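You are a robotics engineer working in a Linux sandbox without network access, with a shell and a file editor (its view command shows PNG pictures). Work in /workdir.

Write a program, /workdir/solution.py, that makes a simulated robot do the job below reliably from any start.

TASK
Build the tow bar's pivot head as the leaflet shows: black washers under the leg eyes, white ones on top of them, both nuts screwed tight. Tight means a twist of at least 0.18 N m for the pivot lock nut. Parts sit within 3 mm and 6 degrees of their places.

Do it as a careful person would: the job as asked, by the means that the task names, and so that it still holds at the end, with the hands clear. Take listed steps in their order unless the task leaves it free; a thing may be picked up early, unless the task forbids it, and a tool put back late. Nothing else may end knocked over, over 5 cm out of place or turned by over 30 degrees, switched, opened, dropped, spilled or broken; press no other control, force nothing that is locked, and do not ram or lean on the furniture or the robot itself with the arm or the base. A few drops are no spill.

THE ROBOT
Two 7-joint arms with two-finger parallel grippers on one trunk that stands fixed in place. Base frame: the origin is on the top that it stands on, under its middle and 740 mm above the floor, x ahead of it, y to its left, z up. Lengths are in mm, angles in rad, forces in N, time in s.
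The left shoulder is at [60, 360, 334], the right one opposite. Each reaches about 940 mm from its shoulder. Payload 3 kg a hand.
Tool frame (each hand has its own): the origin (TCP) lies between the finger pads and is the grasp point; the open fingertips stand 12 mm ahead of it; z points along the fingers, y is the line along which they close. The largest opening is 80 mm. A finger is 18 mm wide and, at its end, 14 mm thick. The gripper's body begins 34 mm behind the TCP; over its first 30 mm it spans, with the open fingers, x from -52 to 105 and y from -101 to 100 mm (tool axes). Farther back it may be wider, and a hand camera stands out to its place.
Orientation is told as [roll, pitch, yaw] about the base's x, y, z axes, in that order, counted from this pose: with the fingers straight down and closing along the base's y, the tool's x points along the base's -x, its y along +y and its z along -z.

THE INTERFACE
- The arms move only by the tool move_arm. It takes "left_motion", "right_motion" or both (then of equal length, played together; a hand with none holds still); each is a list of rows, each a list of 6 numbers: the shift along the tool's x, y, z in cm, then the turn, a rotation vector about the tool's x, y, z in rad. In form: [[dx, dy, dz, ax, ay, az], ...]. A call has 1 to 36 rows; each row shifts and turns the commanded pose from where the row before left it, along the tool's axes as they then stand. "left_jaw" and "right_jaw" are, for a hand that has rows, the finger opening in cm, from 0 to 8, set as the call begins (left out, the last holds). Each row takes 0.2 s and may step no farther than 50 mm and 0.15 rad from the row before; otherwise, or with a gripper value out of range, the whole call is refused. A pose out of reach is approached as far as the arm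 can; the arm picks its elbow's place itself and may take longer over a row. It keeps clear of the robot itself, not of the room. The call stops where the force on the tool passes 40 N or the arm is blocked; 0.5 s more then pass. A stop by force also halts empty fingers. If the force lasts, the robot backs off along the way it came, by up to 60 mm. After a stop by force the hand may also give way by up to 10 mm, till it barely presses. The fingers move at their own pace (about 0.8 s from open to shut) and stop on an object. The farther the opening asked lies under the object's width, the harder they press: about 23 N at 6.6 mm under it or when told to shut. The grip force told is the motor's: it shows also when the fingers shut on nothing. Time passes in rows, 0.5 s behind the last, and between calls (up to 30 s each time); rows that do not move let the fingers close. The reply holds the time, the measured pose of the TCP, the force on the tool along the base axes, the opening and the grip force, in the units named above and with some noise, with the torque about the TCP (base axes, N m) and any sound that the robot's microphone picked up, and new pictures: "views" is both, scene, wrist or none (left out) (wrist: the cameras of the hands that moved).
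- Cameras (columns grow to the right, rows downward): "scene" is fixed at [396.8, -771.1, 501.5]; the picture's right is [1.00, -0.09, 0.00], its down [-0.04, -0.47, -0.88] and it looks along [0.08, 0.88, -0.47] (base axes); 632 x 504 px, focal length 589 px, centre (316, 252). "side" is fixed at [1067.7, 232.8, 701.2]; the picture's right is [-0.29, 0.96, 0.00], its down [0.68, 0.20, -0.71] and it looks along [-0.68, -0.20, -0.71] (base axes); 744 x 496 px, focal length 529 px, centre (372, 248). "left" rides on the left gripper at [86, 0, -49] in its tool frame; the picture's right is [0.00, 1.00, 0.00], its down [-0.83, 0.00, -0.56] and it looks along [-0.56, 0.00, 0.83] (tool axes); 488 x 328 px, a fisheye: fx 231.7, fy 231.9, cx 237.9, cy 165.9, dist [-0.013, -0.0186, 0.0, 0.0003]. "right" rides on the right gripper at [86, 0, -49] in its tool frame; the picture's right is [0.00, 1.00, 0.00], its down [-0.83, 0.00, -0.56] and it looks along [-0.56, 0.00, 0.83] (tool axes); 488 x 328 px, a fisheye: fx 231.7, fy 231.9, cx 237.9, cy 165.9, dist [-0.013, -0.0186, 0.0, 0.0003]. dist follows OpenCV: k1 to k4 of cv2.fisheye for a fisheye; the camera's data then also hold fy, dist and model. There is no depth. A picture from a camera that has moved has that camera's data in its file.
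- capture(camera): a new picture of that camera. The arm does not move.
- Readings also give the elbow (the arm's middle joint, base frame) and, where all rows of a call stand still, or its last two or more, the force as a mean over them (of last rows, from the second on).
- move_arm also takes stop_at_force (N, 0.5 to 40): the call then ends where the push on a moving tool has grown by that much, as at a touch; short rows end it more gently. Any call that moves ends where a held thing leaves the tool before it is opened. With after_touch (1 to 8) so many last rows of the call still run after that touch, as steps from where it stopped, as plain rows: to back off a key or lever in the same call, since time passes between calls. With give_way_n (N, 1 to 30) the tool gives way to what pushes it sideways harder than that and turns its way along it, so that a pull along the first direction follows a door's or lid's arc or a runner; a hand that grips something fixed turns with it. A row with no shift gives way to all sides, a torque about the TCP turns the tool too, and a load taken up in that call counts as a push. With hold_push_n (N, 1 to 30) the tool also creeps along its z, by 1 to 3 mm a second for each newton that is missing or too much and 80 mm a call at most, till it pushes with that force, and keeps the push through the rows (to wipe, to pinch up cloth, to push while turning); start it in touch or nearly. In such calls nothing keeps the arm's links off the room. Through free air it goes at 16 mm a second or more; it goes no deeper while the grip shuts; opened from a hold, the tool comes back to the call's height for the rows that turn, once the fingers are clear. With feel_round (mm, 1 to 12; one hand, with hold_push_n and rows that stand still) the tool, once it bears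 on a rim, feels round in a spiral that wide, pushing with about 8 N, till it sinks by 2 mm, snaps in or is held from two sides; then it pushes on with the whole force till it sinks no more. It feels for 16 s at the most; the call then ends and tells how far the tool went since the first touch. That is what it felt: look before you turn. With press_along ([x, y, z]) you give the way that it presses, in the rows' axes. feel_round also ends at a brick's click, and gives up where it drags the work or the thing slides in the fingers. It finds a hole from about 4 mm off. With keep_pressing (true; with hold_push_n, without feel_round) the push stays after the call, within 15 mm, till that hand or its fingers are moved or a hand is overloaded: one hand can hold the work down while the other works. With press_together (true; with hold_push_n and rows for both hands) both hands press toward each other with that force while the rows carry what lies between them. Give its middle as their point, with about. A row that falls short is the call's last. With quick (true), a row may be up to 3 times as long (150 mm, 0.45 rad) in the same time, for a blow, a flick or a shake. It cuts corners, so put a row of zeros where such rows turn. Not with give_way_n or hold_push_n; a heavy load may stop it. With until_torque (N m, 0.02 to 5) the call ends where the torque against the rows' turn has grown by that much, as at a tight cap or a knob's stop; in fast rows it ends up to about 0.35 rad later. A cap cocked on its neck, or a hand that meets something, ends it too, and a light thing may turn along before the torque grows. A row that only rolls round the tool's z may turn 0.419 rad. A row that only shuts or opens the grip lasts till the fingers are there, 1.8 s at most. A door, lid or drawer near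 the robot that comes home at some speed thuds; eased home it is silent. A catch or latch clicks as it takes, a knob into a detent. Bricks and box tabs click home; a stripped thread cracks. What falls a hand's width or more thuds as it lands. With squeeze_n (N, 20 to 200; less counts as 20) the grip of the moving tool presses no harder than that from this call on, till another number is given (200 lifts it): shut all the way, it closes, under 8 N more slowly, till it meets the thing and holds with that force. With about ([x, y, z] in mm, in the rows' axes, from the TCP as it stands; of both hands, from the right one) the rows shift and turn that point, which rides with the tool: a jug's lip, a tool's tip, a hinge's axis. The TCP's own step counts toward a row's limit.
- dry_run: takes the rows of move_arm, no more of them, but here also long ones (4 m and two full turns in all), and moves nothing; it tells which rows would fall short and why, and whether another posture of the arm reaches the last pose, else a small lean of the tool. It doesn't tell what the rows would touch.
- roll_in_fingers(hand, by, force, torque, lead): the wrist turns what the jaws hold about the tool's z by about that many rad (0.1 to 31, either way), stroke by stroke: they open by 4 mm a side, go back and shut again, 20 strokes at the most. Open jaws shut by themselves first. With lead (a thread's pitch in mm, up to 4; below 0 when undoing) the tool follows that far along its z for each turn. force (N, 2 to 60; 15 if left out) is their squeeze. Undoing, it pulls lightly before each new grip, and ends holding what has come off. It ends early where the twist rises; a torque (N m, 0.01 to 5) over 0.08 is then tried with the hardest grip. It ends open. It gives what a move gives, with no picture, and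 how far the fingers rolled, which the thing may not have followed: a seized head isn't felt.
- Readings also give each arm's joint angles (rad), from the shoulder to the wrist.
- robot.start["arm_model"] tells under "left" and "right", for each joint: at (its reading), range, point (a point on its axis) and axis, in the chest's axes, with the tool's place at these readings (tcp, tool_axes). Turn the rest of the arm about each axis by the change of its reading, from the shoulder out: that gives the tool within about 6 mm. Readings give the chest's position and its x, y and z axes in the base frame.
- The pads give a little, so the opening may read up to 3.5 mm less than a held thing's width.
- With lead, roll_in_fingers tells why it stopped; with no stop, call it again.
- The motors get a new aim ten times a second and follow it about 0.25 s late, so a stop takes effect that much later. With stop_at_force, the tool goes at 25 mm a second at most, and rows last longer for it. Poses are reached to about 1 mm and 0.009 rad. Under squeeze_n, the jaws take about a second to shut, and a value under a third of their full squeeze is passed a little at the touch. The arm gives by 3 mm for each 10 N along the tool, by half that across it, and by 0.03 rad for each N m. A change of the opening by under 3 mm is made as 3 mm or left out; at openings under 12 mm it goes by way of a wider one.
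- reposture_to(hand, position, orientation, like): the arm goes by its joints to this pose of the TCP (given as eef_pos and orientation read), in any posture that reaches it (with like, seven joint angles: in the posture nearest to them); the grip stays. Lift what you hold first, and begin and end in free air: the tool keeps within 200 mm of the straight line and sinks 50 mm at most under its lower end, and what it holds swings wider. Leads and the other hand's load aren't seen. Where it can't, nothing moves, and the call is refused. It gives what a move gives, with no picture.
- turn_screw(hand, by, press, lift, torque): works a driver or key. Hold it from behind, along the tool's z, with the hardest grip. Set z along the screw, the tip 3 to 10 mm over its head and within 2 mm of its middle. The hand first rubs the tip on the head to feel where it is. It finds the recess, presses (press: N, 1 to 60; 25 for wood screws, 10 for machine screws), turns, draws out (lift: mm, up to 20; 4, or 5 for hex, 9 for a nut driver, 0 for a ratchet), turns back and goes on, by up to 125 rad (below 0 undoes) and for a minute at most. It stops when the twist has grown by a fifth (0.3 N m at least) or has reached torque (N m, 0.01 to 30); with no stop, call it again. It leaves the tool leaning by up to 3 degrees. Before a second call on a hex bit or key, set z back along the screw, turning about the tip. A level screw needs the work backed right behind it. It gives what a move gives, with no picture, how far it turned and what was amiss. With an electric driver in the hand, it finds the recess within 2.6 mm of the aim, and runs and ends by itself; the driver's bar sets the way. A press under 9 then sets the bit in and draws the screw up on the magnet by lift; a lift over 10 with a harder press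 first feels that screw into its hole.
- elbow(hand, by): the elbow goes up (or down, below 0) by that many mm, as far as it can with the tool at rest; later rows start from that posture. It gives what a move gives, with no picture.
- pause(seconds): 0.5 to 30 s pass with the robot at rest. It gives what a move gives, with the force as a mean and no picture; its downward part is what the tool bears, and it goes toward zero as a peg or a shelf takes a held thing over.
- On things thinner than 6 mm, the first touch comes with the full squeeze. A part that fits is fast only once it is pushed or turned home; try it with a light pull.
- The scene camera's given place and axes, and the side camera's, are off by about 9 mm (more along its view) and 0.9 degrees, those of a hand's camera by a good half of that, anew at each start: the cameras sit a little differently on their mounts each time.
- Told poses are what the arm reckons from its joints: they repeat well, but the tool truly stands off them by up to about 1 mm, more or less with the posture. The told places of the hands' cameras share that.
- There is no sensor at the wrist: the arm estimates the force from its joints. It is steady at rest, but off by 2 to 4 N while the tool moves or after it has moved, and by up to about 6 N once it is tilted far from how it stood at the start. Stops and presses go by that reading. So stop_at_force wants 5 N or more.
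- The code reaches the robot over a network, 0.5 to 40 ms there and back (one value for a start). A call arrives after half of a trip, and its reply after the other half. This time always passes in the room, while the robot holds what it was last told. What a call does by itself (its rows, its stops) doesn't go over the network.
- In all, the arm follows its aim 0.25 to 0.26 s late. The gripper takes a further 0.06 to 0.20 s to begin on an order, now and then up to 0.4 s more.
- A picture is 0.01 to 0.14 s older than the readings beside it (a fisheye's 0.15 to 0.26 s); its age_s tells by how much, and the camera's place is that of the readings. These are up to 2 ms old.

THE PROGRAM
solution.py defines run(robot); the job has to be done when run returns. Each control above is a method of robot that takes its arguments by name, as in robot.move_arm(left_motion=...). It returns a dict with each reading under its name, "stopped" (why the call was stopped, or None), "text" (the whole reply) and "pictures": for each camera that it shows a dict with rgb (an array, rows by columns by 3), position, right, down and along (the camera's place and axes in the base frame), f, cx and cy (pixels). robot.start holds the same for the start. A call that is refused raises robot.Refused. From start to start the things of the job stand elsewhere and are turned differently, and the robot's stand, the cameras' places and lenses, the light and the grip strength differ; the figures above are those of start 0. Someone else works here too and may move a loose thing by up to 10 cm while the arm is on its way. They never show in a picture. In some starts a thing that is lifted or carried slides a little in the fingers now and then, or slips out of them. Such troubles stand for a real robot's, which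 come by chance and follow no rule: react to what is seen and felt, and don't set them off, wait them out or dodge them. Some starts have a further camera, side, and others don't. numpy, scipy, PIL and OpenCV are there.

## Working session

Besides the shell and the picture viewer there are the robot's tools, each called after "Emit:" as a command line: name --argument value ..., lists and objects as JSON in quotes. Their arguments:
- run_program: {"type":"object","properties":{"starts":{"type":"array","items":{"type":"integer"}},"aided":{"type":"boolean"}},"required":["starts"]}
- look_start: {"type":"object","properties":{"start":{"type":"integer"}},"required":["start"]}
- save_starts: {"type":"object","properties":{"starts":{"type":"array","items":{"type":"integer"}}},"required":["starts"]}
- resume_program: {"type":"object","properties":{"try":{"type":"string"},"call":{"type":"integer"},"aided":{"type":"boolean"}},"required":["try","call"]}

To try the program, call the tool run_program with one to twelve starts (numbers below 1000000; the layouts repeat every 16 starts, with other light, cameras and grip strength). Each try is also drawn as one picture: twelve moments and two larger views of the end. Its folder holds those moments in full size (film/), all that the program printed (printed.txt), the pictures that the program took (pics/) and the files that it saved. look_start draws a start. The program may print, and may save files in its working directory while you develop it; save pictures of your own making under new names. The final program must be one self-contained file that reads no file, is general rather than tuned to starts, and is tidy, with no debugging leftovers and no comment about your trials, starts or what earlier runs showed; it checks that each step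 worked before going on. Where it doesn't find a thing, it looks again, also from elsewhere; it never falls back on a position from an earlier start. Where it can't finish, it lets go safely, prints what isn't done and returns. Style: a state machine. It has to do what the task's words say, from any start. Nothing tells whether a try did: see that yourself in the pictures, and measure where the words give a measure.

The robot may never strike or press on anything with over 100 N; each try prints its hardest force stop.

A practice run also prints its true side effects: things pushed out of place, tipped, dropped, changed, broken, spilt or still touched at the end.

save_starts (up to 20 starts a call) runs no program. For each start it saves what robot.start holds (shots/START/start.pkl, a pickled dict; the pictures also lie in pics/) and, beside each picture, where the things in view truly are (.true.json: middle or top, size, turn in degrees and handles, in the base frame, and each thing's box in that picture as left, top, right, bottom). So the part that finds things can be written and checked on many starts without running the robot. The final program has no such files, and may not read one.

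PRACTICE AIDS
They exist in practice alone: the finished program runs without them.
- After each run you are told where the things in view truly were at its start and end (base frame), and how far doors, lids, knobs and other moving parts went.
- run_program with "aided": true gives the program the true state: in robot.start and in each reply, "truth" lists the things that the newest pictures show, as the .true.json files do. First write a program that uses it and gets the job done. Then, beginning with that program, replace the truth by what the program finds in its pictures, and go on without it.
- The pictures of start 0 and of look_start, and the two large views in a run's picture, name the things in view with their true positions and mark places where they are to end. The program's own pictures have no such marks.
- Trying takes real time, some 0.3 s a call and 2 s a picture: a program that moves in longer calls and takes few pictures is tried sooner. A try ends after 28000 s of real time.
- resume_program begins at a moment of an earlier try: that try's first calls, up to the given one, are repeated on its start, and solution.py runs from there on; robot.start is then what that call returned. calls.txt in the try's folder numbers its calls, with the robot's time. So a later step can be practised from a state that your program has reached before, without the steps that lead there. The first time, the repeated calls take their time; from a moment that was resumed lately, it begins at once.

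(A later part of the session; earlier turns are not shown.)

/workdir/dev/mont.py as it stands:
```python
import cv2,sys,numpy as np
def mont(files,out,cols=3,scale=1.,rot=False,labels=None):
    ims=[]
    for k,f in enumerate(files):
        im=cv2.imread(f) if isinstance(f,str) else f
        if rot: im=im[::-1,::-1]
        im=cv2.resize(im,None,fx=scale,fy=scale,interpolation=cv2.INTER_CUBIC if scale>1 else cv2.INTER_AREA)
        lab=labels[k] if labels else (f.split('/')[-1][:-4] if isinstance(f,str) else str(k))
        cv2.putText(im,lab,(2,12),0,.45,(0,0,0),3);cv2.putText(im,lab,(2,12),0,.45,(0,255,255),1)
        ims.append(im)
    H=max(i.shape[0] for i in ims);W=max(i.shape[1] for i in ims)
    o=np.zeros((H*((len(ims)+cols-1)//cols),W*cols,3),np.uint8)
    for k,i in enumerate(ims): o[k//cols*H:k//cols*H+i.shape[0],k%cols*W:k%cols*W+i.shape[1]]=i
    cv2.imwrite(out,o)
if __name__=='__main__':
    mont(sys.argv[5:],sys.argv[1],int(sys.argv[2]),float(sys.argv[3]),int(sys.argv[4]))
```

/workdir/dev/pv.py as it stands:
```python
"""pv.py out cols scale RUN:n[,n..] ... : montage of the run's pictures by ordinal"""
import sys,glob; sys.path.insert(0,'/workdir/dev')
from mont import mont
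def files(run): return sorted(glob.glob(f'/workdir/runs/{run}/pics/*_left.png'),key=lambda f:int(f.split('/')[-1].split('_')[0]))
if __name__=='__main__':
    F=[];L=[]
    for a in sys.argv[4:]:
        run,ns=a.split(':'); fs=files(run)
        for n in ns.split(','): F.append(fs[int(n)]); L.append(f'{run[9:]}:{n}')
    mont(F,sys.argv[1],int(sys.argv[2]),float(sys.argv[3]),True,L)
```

View /workdir/tmp/m.png

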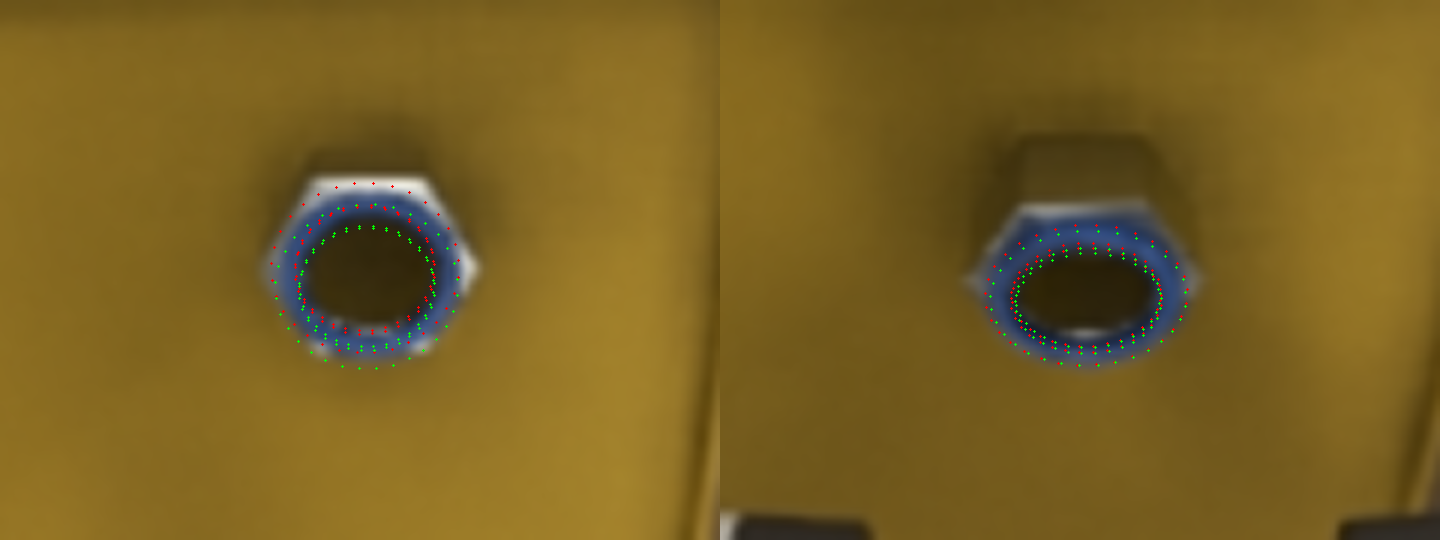

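```bash
cd /workdir && python3 dev/lg.py 046_start100 5 5 | cut -c1-700 | head -30; echo ......; python3 dev/lg.py 046_start100 10 | cut -c1-400 | head -24
```

```text
CHO5#379|[587 -76]1.58p100|ab [588 -76 10] 15 0  0.80 p101|dn 3.2T|gr 28.90 [0 0 -13 -15] SET|bare? [410 180] 0 p102|spot [410 180] 0 0|set down [410 180] [411 181 12] 15 -0.11 True
CHO5#401|none 0 p103
CHO5#403|[(0.96,644,190)]|[644 190 4 45]1.75p105|ab [668 166 30] -45.23 0  0.61 p106|dn 0.7F|gr 25.60 [-34 0 -27 90]|ih [0 0 0 1 -1 1] 0.60|y 0.88 p107|lo 17.98T|y 0.91 p109|leg [-0.9 0.4 1.3 -0.3 0.9 6.0] 1.28|seated [-1 0 1 0 1 6] 1.29 True
......

CHO10#563|[(1.1,411,181)]|[411 182 -1]1.88p138|ab [410 182 10] -75 0  0.95 p139|dn 3.3T|gr 28.90 [1 0 -13 74]|ih [0 -1 0 0 0 -1] 0.90|y 0.97 p140|lo 50.92F|y 0.91 p142|leg [-1.2 0.7 -0.5 -0.4 -1.2 2.1] 0.73|seated [0 1 0 0 -1] 1.12 True
CHO11#591|[(0.68,360,-105)]|[363 -101 2]0.47~[369 -95 12 0 34 -31]0.62p144|[363 -104 7]0.40~[365 -102 7 0 -26 36]0.68p146|[362 -102]0.75p148
CHO11#603|[(0.35,704,228)]|[685 228 -8]0.70p150
CHO11#607|[(0.28,760,174)]|[747 178 12]0.65p152|[748 168 -6]0.60p154
CHO11#615|[(0.23,390,16)]|none 0 p155
CHO11#617|[(0.23,374,74)]|none 0 p156
CHO11#619|[(0.21,373,41)]|[370 43 13]0.29~[378 36 46 0 -29 -14]0.80p158|[388 37 57]0.41~[380 36 45 0 28 32]0.72p160|none 0.03 p161
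CHO11#629|[(0.16,353,25)]|none 0 p162
CHO11#631|[(0.16,414,35)]|none 0.01 p163
CHO11#633|[(0.16,397,71)]|none 0 p164
CHO11#635|[(0.16,354,53)]|none 0 p165
CHO11#637|[(0.15,379,-73)]|none 0 p166
CHO11#639|[(0.13,607,150)]|none 0 p167
CHO11#641|[(0.3,766,186)]|[750 180 8]0.65p169|[749 178 16]0.66p171|[747 178 14]0.78p173
CHO11#653|[(0.1,231,-227)]
SUR11#653
CHO11#673|[(0.31,702,229)]|[700 229 20]0.66~[696 230 13 0 11 8]0.78p185|[691 231 3]0.69p187|[699 230 15]0.72p189
CHO11#686|[(0.34,760,185)]|[750 183 -1]0.73p191|[739 178 -9]0.64p193
CHO11#695|[(0.16,366,36)]|none 0.03 p194
CHO11#697|[(0.21,412,33)]|none 0.01 p195
CHO11#699|[(0.23,343,43)]|none 0 p196
CHO11#701|[(0.22,365,65)]|none 0 p197
CHO11#703|[(0.16,385,55)]|none 0.02 p198
```

```bash
cd /workdir && python3 dev/lg.py 046_start106 11 | cut -c1-500 | head -30; echo; python3 dev/lg.py 046_start109 | grep "HOO\|NUD\|!!" | cut -c1-900
```

```text
CHO11#990|[(0.9,216,-354)]|[215 -350 5]1.81p92|ab [215 -350 14] -150 0  0.97 p93|key left hand out of reach,approached as far as the arm can row 1 (row 1: the arm would meet the robot's body; short by 5.0 mm and 0.0 rad)|!! 997 left hand out of reach,approached as far as the arm can: row 1 (row 1: the arm would meet the robot's body; short by 5.0 mm and 0.0 rad) [215 -350 47] [275 115 342]|SHORT [0 0 6] 0.01 {}|dn 33.6F
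CHO11#998|[(1.0,215,-350)]
CHO11#1433|[(0.36,729,148)]
CHO11#2303|[(0.25,668,200)]
CHO11#3218|[(0.17,315,12)]
CHO11#4133|[(0.16,331,-17)]
CHO11#5038|[(0.14,339,11)]
CHO11#5763|[(0.14,360,18)]
CHO11#6683|[(0.13,342,36)]
CHO11#7583|[(0.12,197,-283)]
CHO11#8113|[(0.11,289,36)]
SUR11#8113|no survey from 525 295|no survey from 290 130|no survey from 120 -75|no survey from 225 -190|no survey from 420 0|no survey from 600 200|no survey from 330 -90|no survey from 390 -305|no survey from 580 -115|no survey from 415 5
SUR11#8163|no survey from 525 295|no survey from 290 130|no survey from 120 -75|no survey from 225 -190|no survey from 420 0|no survey from 600 200|no survey from 330 -90|no survey from 390 -305|no survey from 580 -115|no survey from 415 5
SUR11#8213|no survey from 525 295|no survey from 290 130|no survey from 120 -75|no survey from 225 -190|no survey from 420 0|no survey from 600 200|no survey from 330 -90|no survey from 390 -305|no survey from 580 -115|no survey from 415 5
SUR11#8263|no survey from 525 295|no survey from 290 130|no survey from 120 -75|no survey from 225 -190|no survey from 420 0|no survey from 600 200|no survey from 330 -90|no survey from 390 -305|no survey from 580 -115|no survey from 415 5
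SUR11#8293|no survey from 525 295|no survey from 290 130|no survey from 120 -75|no survey from 225 -190|no survey from 420 0|no survey from 600 200|no survey from 330 -90|no survey from 390 -305|no survey from 580 -115|no survey from 415 5
SUR11#8343|no survey from 525 295|no survey from 290 130|no survey from 120 -75|no survey from 225 -190|no survey from 420 0|no survey from 600 200|no survey from 330 -90|no survey from 390 -305|no survey from 580 -115|no survey from 415 5
SUR11#8393|Traceback (most recent call last):|File "solution.py",line 1003,in run|state = getattr(self,state.name.lower())()|File "solution.py",line 1204,in survey|earlier = self.attempt("find the next part",6) + (self.done > 0)|~~~~~~~~~~~~^^^^^^^^^^^^^^^^^^^^^^^^^|File "solution.py",line 1019,in attempt|raise Stuck(f"could not {what}")|<run_path>.Stuck: could not find the next part|
GIV11#8393|!! 8395 left hand out of reach,approached as far as the arm can: row 1 (row 1: the arm would meet the robot's body; short by 13.0 mm and 0.0 rad) [215 -350 48] [275 115 343]|SHORT [0 0 -152] 0.01 {}

CHO0#34|[(0.53,173,-100)]|[173 -99 4]1.47p18|[169 -100 8 104]0.92p18|ab [172 -99 36] 15 0  0.87 p19|dn 0.7F|!! 44 move_arm the force on the tool passed its limit at 40 N (the readings are from after the stop)|gr 21.60 [0 0 -33 -15]|ih [1 0 0 0 0 1] 0.63|y 0.83 p20|lo 28.75T|felt 12.65 [-1 1] [1 0 -1]|lo 12.65T|y 0.85 p22|seated [0] 1.33 True
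CHO11#360|[(0.61,245,-391)]|[245 -390 1]1.70p87 HOO|touch [243 -368 15] -190 17 30.40 [0 -1 1] [0 -1]|shut [1 0 3] [1 0 3] 0 REC|[244 -368 40] 0 SEA| p89
CHO11#1242|[(0.65,245,-381)]|[244 -382 1]1.70p91|ab [242 -382 12] 0 -25  0.88 p92|dn 3.1T|!! 1910 move_arm the held thing left the tool|gr 18.10 [10 1 -12 0 0 -25] REC|[240 -383 16] 18.10 the held thing left the tool SEA| p94
```

```bash
cd /workdir && python3 dev/pv.py tmp/m.png 3 1.2 046_start100:143,144,145,146,147,148; python3 dev/lg.py 046_start100 11 | grep "36[0-9],-10\|36[0-9] -10" | cut -c1-400;  python3 dev/lg.py 046_start100 0 4 | cut -c1-600
```

```text
CHO11#591|[(0.68,360,-105)]|[363 -101 2]0.47~[369 -95 12 0 34 -31]0.62p144|[363 -104 7]0.40~[365 -102 7 0 -26 36]0.68p146|[362 -102]0.75p148
CHO11#707|[(0.15,363,-100)]|[362 -103 -1]0.53~[362 -102 -2 0 3 -7]0.68p201|[365 -106 11]0.33~[362 -107 20 0 -29 34]0.58p203
CHO11#829|[(0.2,362,-101)]|[361 -101 1]0.63p261|[362 -101 -1]0.74p263|[361 -100 -3]0.68p265

SUR0#2
CHO0#34|[(0.65,179,-115)]|[179 -115 4]1.43p18|[176 -116 8 111]0.91p18|ab [179 -115 36] 0 0  0.94 p19|dn 0.3F|gr 21.90 [0 0 -32]|ih [1 0 0 0 -1] 0.54|y 0.85 p20|lo 12.34T|y 0.79 p22|seated [0 0 1] 1.29 True
CHO1#60|[(0.67,220,-71)]|[220 -72 4]1.14p24|[224 -71 4 96]1.01p24|ab [220 -72 38] -0 0  0.87 p25|dn 0.3F|gr 22.80 [0 0 -34]|ih [-1 -1] 0.88|y 0.96 p26|lo 11.80T|y 0.88 p28|seated [0 0 0 0 0 1] 0.99 True
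CHO2#89|[(0.62,137,-158)]|[138 -158 5]1.78p30|[135 -161 5 144]0.97p30|ab [137 -158 38] -135 0  0.96 p31|dn -0.1F|gr 23.20 [0 -1 -33 136]|ih [1 0 0 0 0 2] 0.46|y 0.62 p32|lo 73.08T|felt 12.09 [0 -1] [1 -1 1]|lo 11.99F|y 0.68 p34|seated [0 0 1 0 -1] 0.78 True
CHO3#115|[(0.56,358,-224)]|[359 -223 12]1.41p36|ab [359 -224 22] -60 0  0.84 p37|dn -0.2F|gr 44.10 [0 0 -9 60]|ih [0 0 0 0 0 -2] 0.75|y 0.97 p38|lo 32.39F|y 0.92 p40|seated [1 1 0 0 -2 2] 1 True
CHO4#142|[(0.51,296,-289)]|[296 -289 13]1.66p42|ab [296 -289 22] -210 0  0.64 p43|dn 0.4F|gr 43.80 [0 0 -10 -150]|!! 155 move_arm the held thing left the tool SET REC|[316 -254 111] 0 the held thing left the tool SEA| p45
CHO4#162|[(0.6,329,-285)]|[330 -285 12]1.23~[328 -286 9 0 -12 11]1.77p47|ab [332 -281 18] -134.78 0  0.77 p48|dn 7.4T
CHO4#173|[(1.0,328,-286)]|[331 -284 16]1.39~[329 -285 10 0 -9 12]1.72p50|ab [334 -282 19] -142.44 0  0.77 p51|dn 6.2T
CHO4#186|[(1.0,329,-285)]|[331 -284 15]1.36~[329 -286 10 0 -11 10]1.74p53|ab [333 -281 18] -131.09 0  0.66 p54|dn 6.5T
CHO4#199|[(1.0,329,-285)]|[331 -284 16]1.35~[329 -285 10 0 -10 12]1.71p56|ab [334 -282 19] -140.83 0  0.70 p57|dn 6.4T
CHO4#209|[(1.0,329,-285)]|[330 -284 14]1.37~[327 -286 8 0 -13 15]1.66p59|ab [331 -282 16] -138.59 0  0.75 p60|dn 8.8T
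CHO4#219|[(1.0,327,-286)]|[331 -284 15]1.34~[329 -285 10 0 -10 10]1.71p62 NUD|nudged [330 -285 27] -254.76 0 [-16 28] [-15 28 1] [-1 -1] SEA| p64
CHO4#239|[(0.5,325,-274)]|[324 -274 10]1.16~[324 -275 9 0 -9 10]1.59p66|ab [328 -271 18] -138.18 0  0.68 p67|dn 7.1T
CHO4#252|[(1.0,324,-275)]|[325 -274 11]1.37~[324 -275 10 0 -10 9]1.77p69|ab [328 -270 18] -133.24 0  0.88 p70|dn 6.8T
CHO4#265|[(1.0,324,-275)]|[325 -274 11]1.34~[324 -275 9 0 -11 10]1.70p72|ab [328 -270 18] -132.13 0  0.88 p73|dn 7.0T
CHO4#275|[(1.0,324,-275)]|[324 -274 11]1.36~[324 -275 10 0 -9 9]1.73p75|ab [328 -270 19] -132.98 0  0.83 p76|dn 6.3T
CHO4#285|[(1.0,324,-275)]|[325 -273 14]1.38~[324 -275 10 0 -10 10]1.74p78|ab [328 -270 18] -134.41 0  0.79 p79|dn 6.5T
CHO4#298|[(1.0,324,-275)]|[325 -274 11]1.36~[324 -275 9 0 -10 10]1.74p81|ab [328 -270 18] -133.60 0  0.77 p82|dn 7.0T
CHO4#311|[(1.0,324,-275)]|[325 -273 14]1.35~[324 -275 10 0 -10 10]1.64p84 NUD|nudged [325 -274 26] -254.76 0 [24 -21] [24 -20] [-1 0 1] SEA| p86
CHO4#328|[(0.45,333,-283)]|[333 -282 7]1.16~[333 -284 9 0 -9 10]1.56p88|ab [338 -280 18] -138.07 0  0.68 p89|dn 0.0F|gr 48.40 [6 0 -9 138 0 -13] SET|bare? [256 24] 0.08 p90 REC|[225 -4 102] 0 SEA| p92
CHO4#351|[(0.18,276,-166)]|[279 -180 5]1.65p94|ab [279 -181 13] -135 0  0.72 p95|dn 5.5T|gr 44.20 [0 0 -15 135]|ih [1 0 1 0 0 -3] 0.33|ih [1 0 1 0 0 -3] 0.33|ih [2 1 1 0 0 1] 0.69|ih [2 1 1 0 0 1] 0.68|y 0.75 p96|lo 28.14F|y 0.74 p98|seated [0 0 1 0 1 -2] 0.97 True
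```

View /workdir/tmp/m.png

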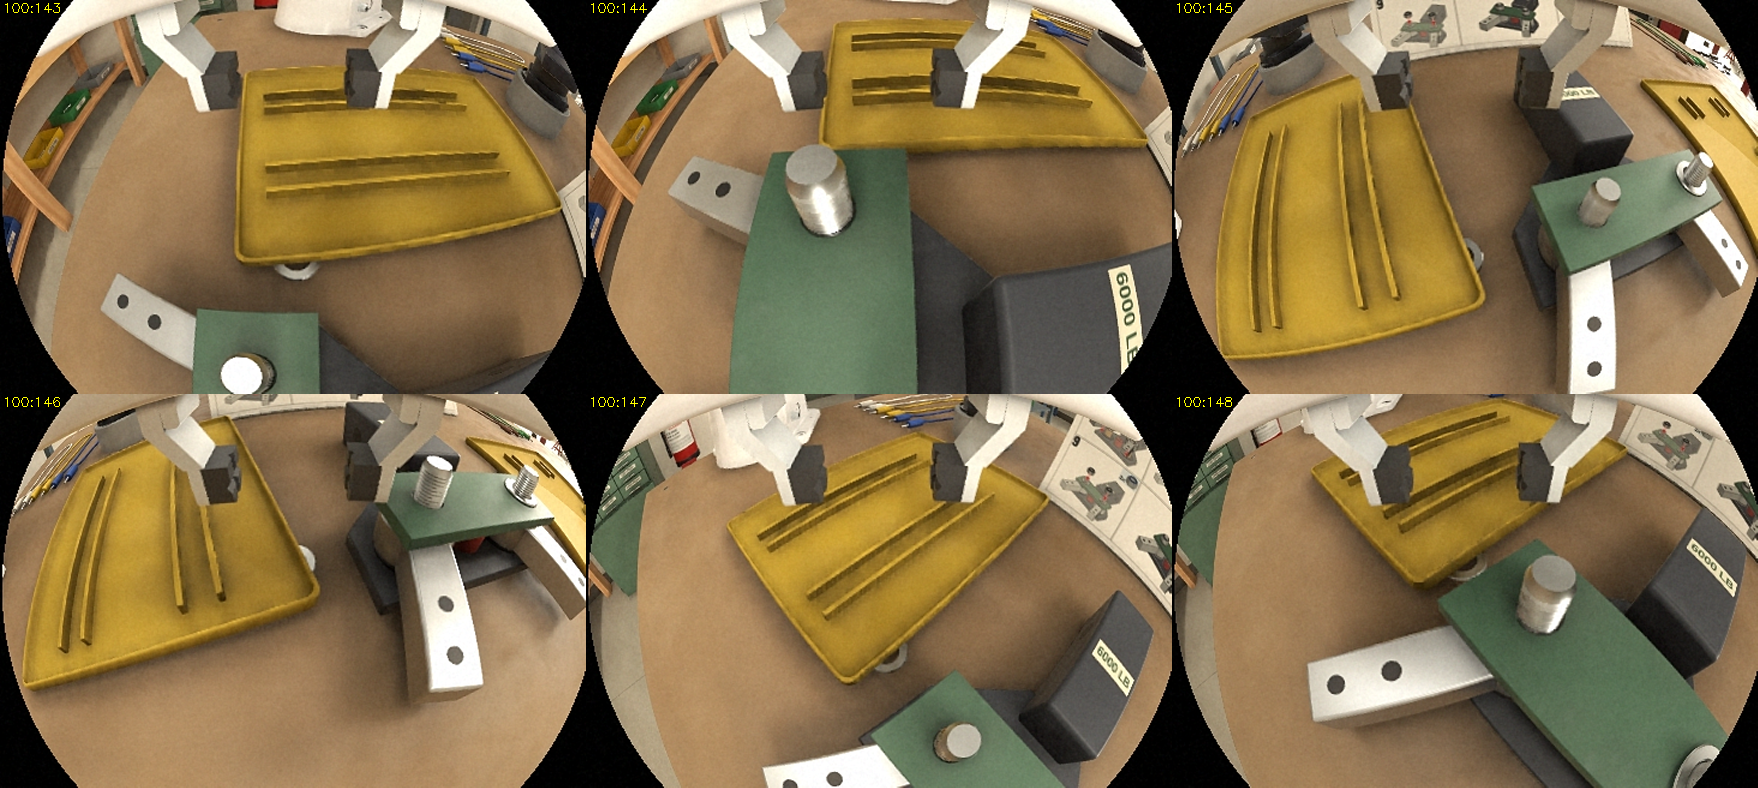

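```bash
cd /workdir && python3 dev/pv.py tmp/m.png 3 1.2 046_start100:46,47,48,63,65,67,85,88,89
```

```text
(no output)
```

View /workdir/tmp/m.png

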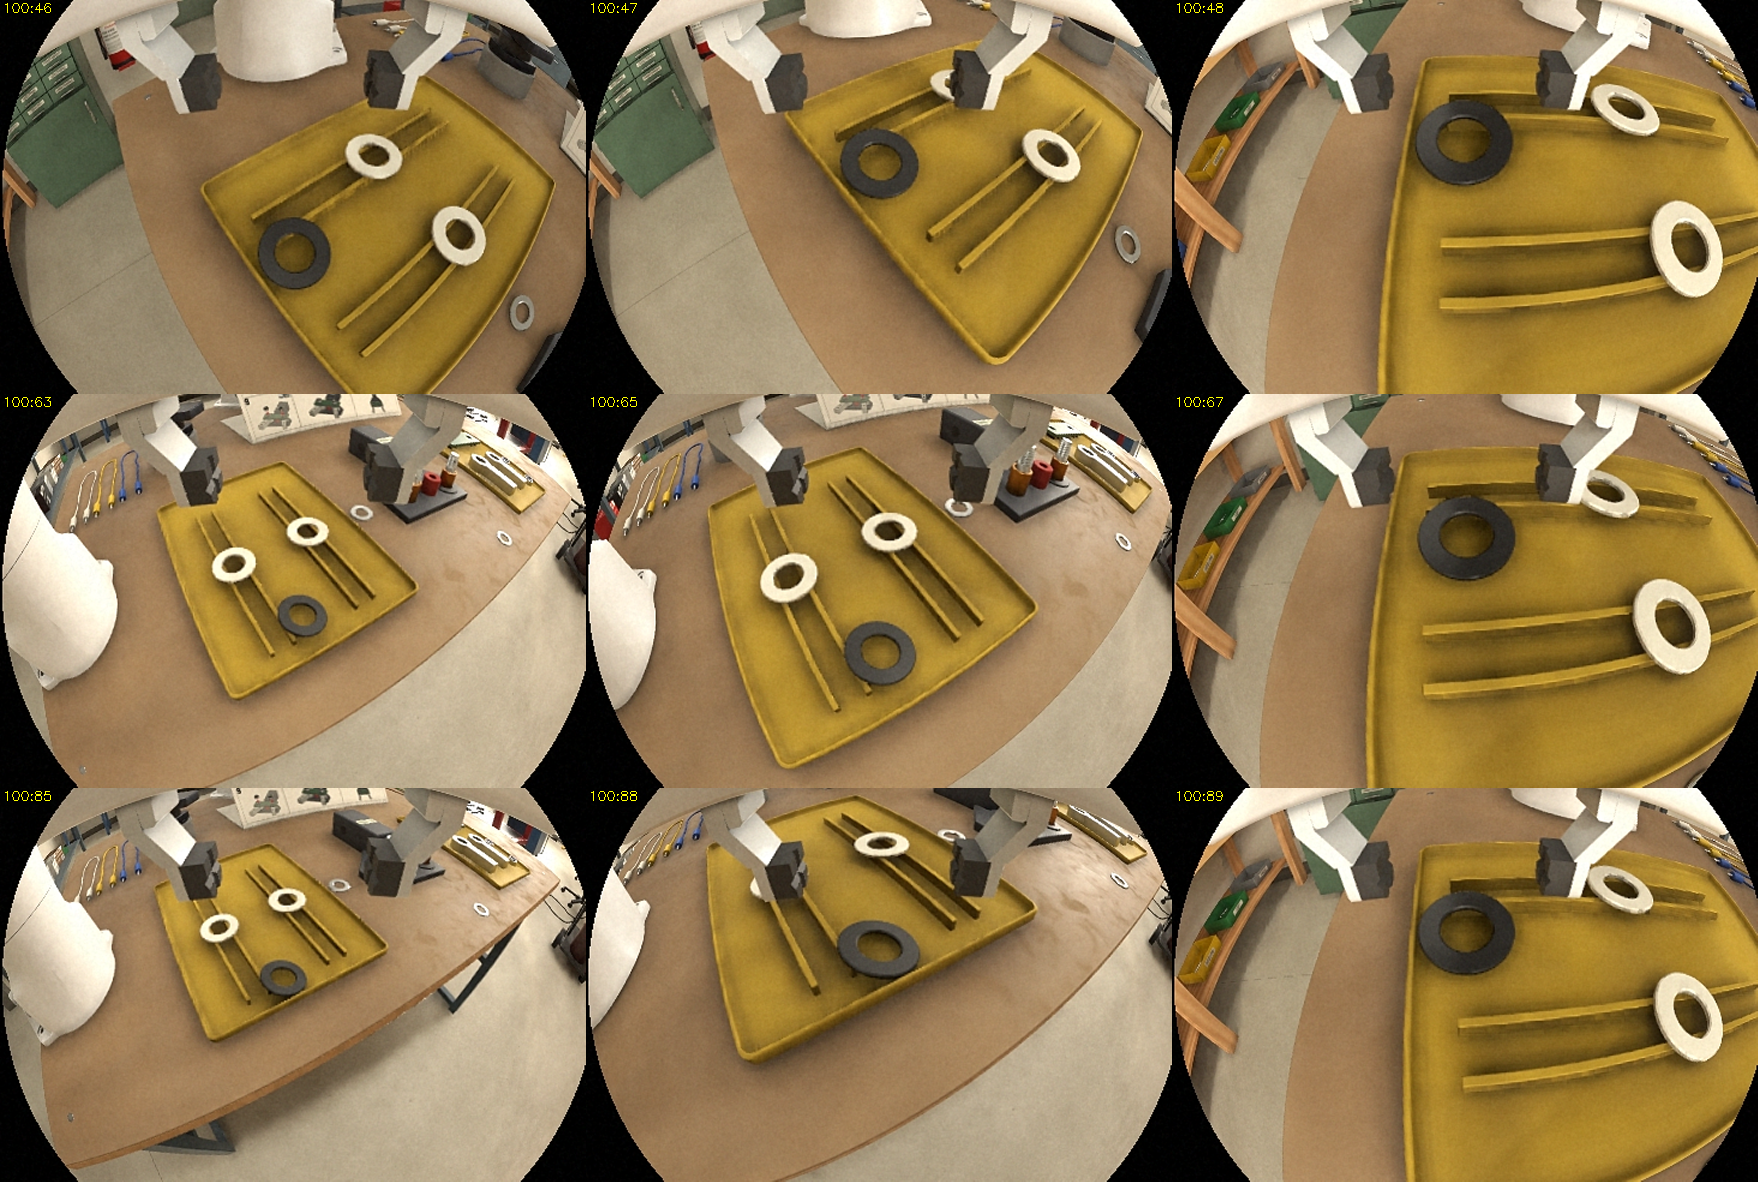

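```bash
cd /workdir && grep -n "INSPECT 11\|CHOOSE 11" runs/046_start106/log.txt | head -5; python3 dev/lg.py 046_start106 0 10 | grep "HOO\|NUD\|!!\|SHORT" | cut -c1-700; python3 dev/lg.py 046_start109 11 11 | cut -c1-500 | tail -5;  sed -n 992,1003p runs/046_start106/calls.txt | cut -c1-300; sed -n '/CHOOSE 11/,$p' runs/046_start106/log.txt | head -14 | cut -c1-250
```

```text
229:CHOOSE 11 t=633 #990
231:INSPECT 11 t=633 #990
239:CHOOSE 11 t=644 #998
241:INSPECT 11 t=644 #998
242:CHOOSE 11 t=644 #1433

CHO11#360|[(0.61,245,-391)]|[245 -390 1]1.70p87 HOO|touch [243 -368 15] -190 17 30.40 [0 -1 1] [0 -1]|shut [1 0 3] [1 0 3] 0 REC|[244 -368 40] 0 SEA| p89
CHO11#1242|[(0.65,245,-381)]|[244 -382 1]1.70p91|ab [242 -382 12] 0 -25  0.88 p92|dn 3.1T|!! 1910 move_arm the held thing left the tool|gr 18.10 [10 1 -12 0 0 -25] REC|[240 -383 16] 18.10 the held thing left the tool SEA| p94
CHO11#1940|[(0.64,258,-385)]|[258 -384]1.74p96|ab [255 -385 12] 15 -25  0.76 p97|dn 3.0T|gr 28.30 [10 0 -12 -15 0 -25] SET|bare? [534 -133] 0 p98|spot [534 -133] 0 0|set down [534 -133] [538 -134 16] -195 -24.87 True
CHO11#2635|[(1.1,534,-133)]|[533 -132 1]1.87p100|ab [532 -132 10] -225 0  0.82 p101|dn 3.2T|gr 29 [0 0 -13 -135]|ih [-1 0 0 0 0 -1] 0.65|y 0.64 p102|lo 50.60T|y 0.80 p104|leg [-0.6 1.2 -0.8 1.6 1.3 1.4] 0.72|seated [0 0 0 0 0 -1] 0.94 True
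992 638.0 s move_arm
993 638.0 s dry_run
994 639.5 s move_arm
995 640.2 s dry_run
996 641.9 s move_arm
997 642.7 s move_arm
998 643.6 s move_arm
999 643.6 s dry_run
1000 643.6 s dry_run
1001 643.7 s dry_run
1002 643.7 s dry_run
1003 643.7 s dry_run
CHOOSE 11 t=633 #990
bolt washer [(0.9, 216, -354), (0.57, 215, -352), (0.36, 729, 148)]
INSPECT 11 t=633 #990
  lt washer [215.2 -349.5 4.8 0.0] 1.81 leaning [214.9 -349.6 4.5 0.0 2.7 0.8] 1.85 pic92
GRASP 11 t=640 #994
  above [214.6 -349.7 13.5] -150.00 0 moved [-0.1 0.1 0.0 0.0 0.0 0.0] 0.97 pic93
  key left hand out of reach, approached as far as the arm can row 1 (row 1: the arm would meet the robot's body; short by 5.0 mm and 0.0 rad)
  !! 997 left hand out of reach, approached as far as the arm can: row 1 (row 1: the arm would meet the robot's body; short by 5.0 mm and 0.0 rad) [215.1 -349.7 47.1] [275.1 115.0 342.0]
SHORT [0.5 -0.1 5.6] 0.01 {}
  down [0.5 -0.1 33.6] False [1.0 1.7 -1.0]
CHOOSE 11 t=644 #998
bolt washer [(1.0, 215, -350), (0.36, 729, 148), (0.32, 724, 133)]
INSPECT 11 t=644 #998
CHOOSE 11 t=644 #1433
```

```bash
cd /workdir && wc -l src/*.py && ls runs | tail -20 && cat dev/build.py
```

```text
  632 src/a_vision.py
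  274 src/b_arm.py
  902 src/c_job.py
 1808 total
042_start86
042_start87
042_start89
042_start94
042_start95
043_start86
044_start86
045_start86
046_start100
046_start101
046_start102
046_start104
046_start105
046_start106
046_start107
046_start108
046_start109
046_start118
046_start96
046_start99
"""build.py [final] : puts the sources together into solution.py"""
import sys,re,glob
final='final' in sys.argv
s=''.join(open(f).read() for f in sorted(glob.glob('/workdir/src/[a-z]_*.py')))
if final:
    s=''.join(l for l in s.splitlines(True) if not l.rstrip().endswith('#D'))
else:
    s+=open('/workdir/dev/debug.py').read()
    for f in sys.argv[1:]: s+='\n'+open(f).read()
compile(s,'solution.py','exec')
open('/workdir/solution.py','w').write(s); print(len(s.splitlines()),'lines')
```

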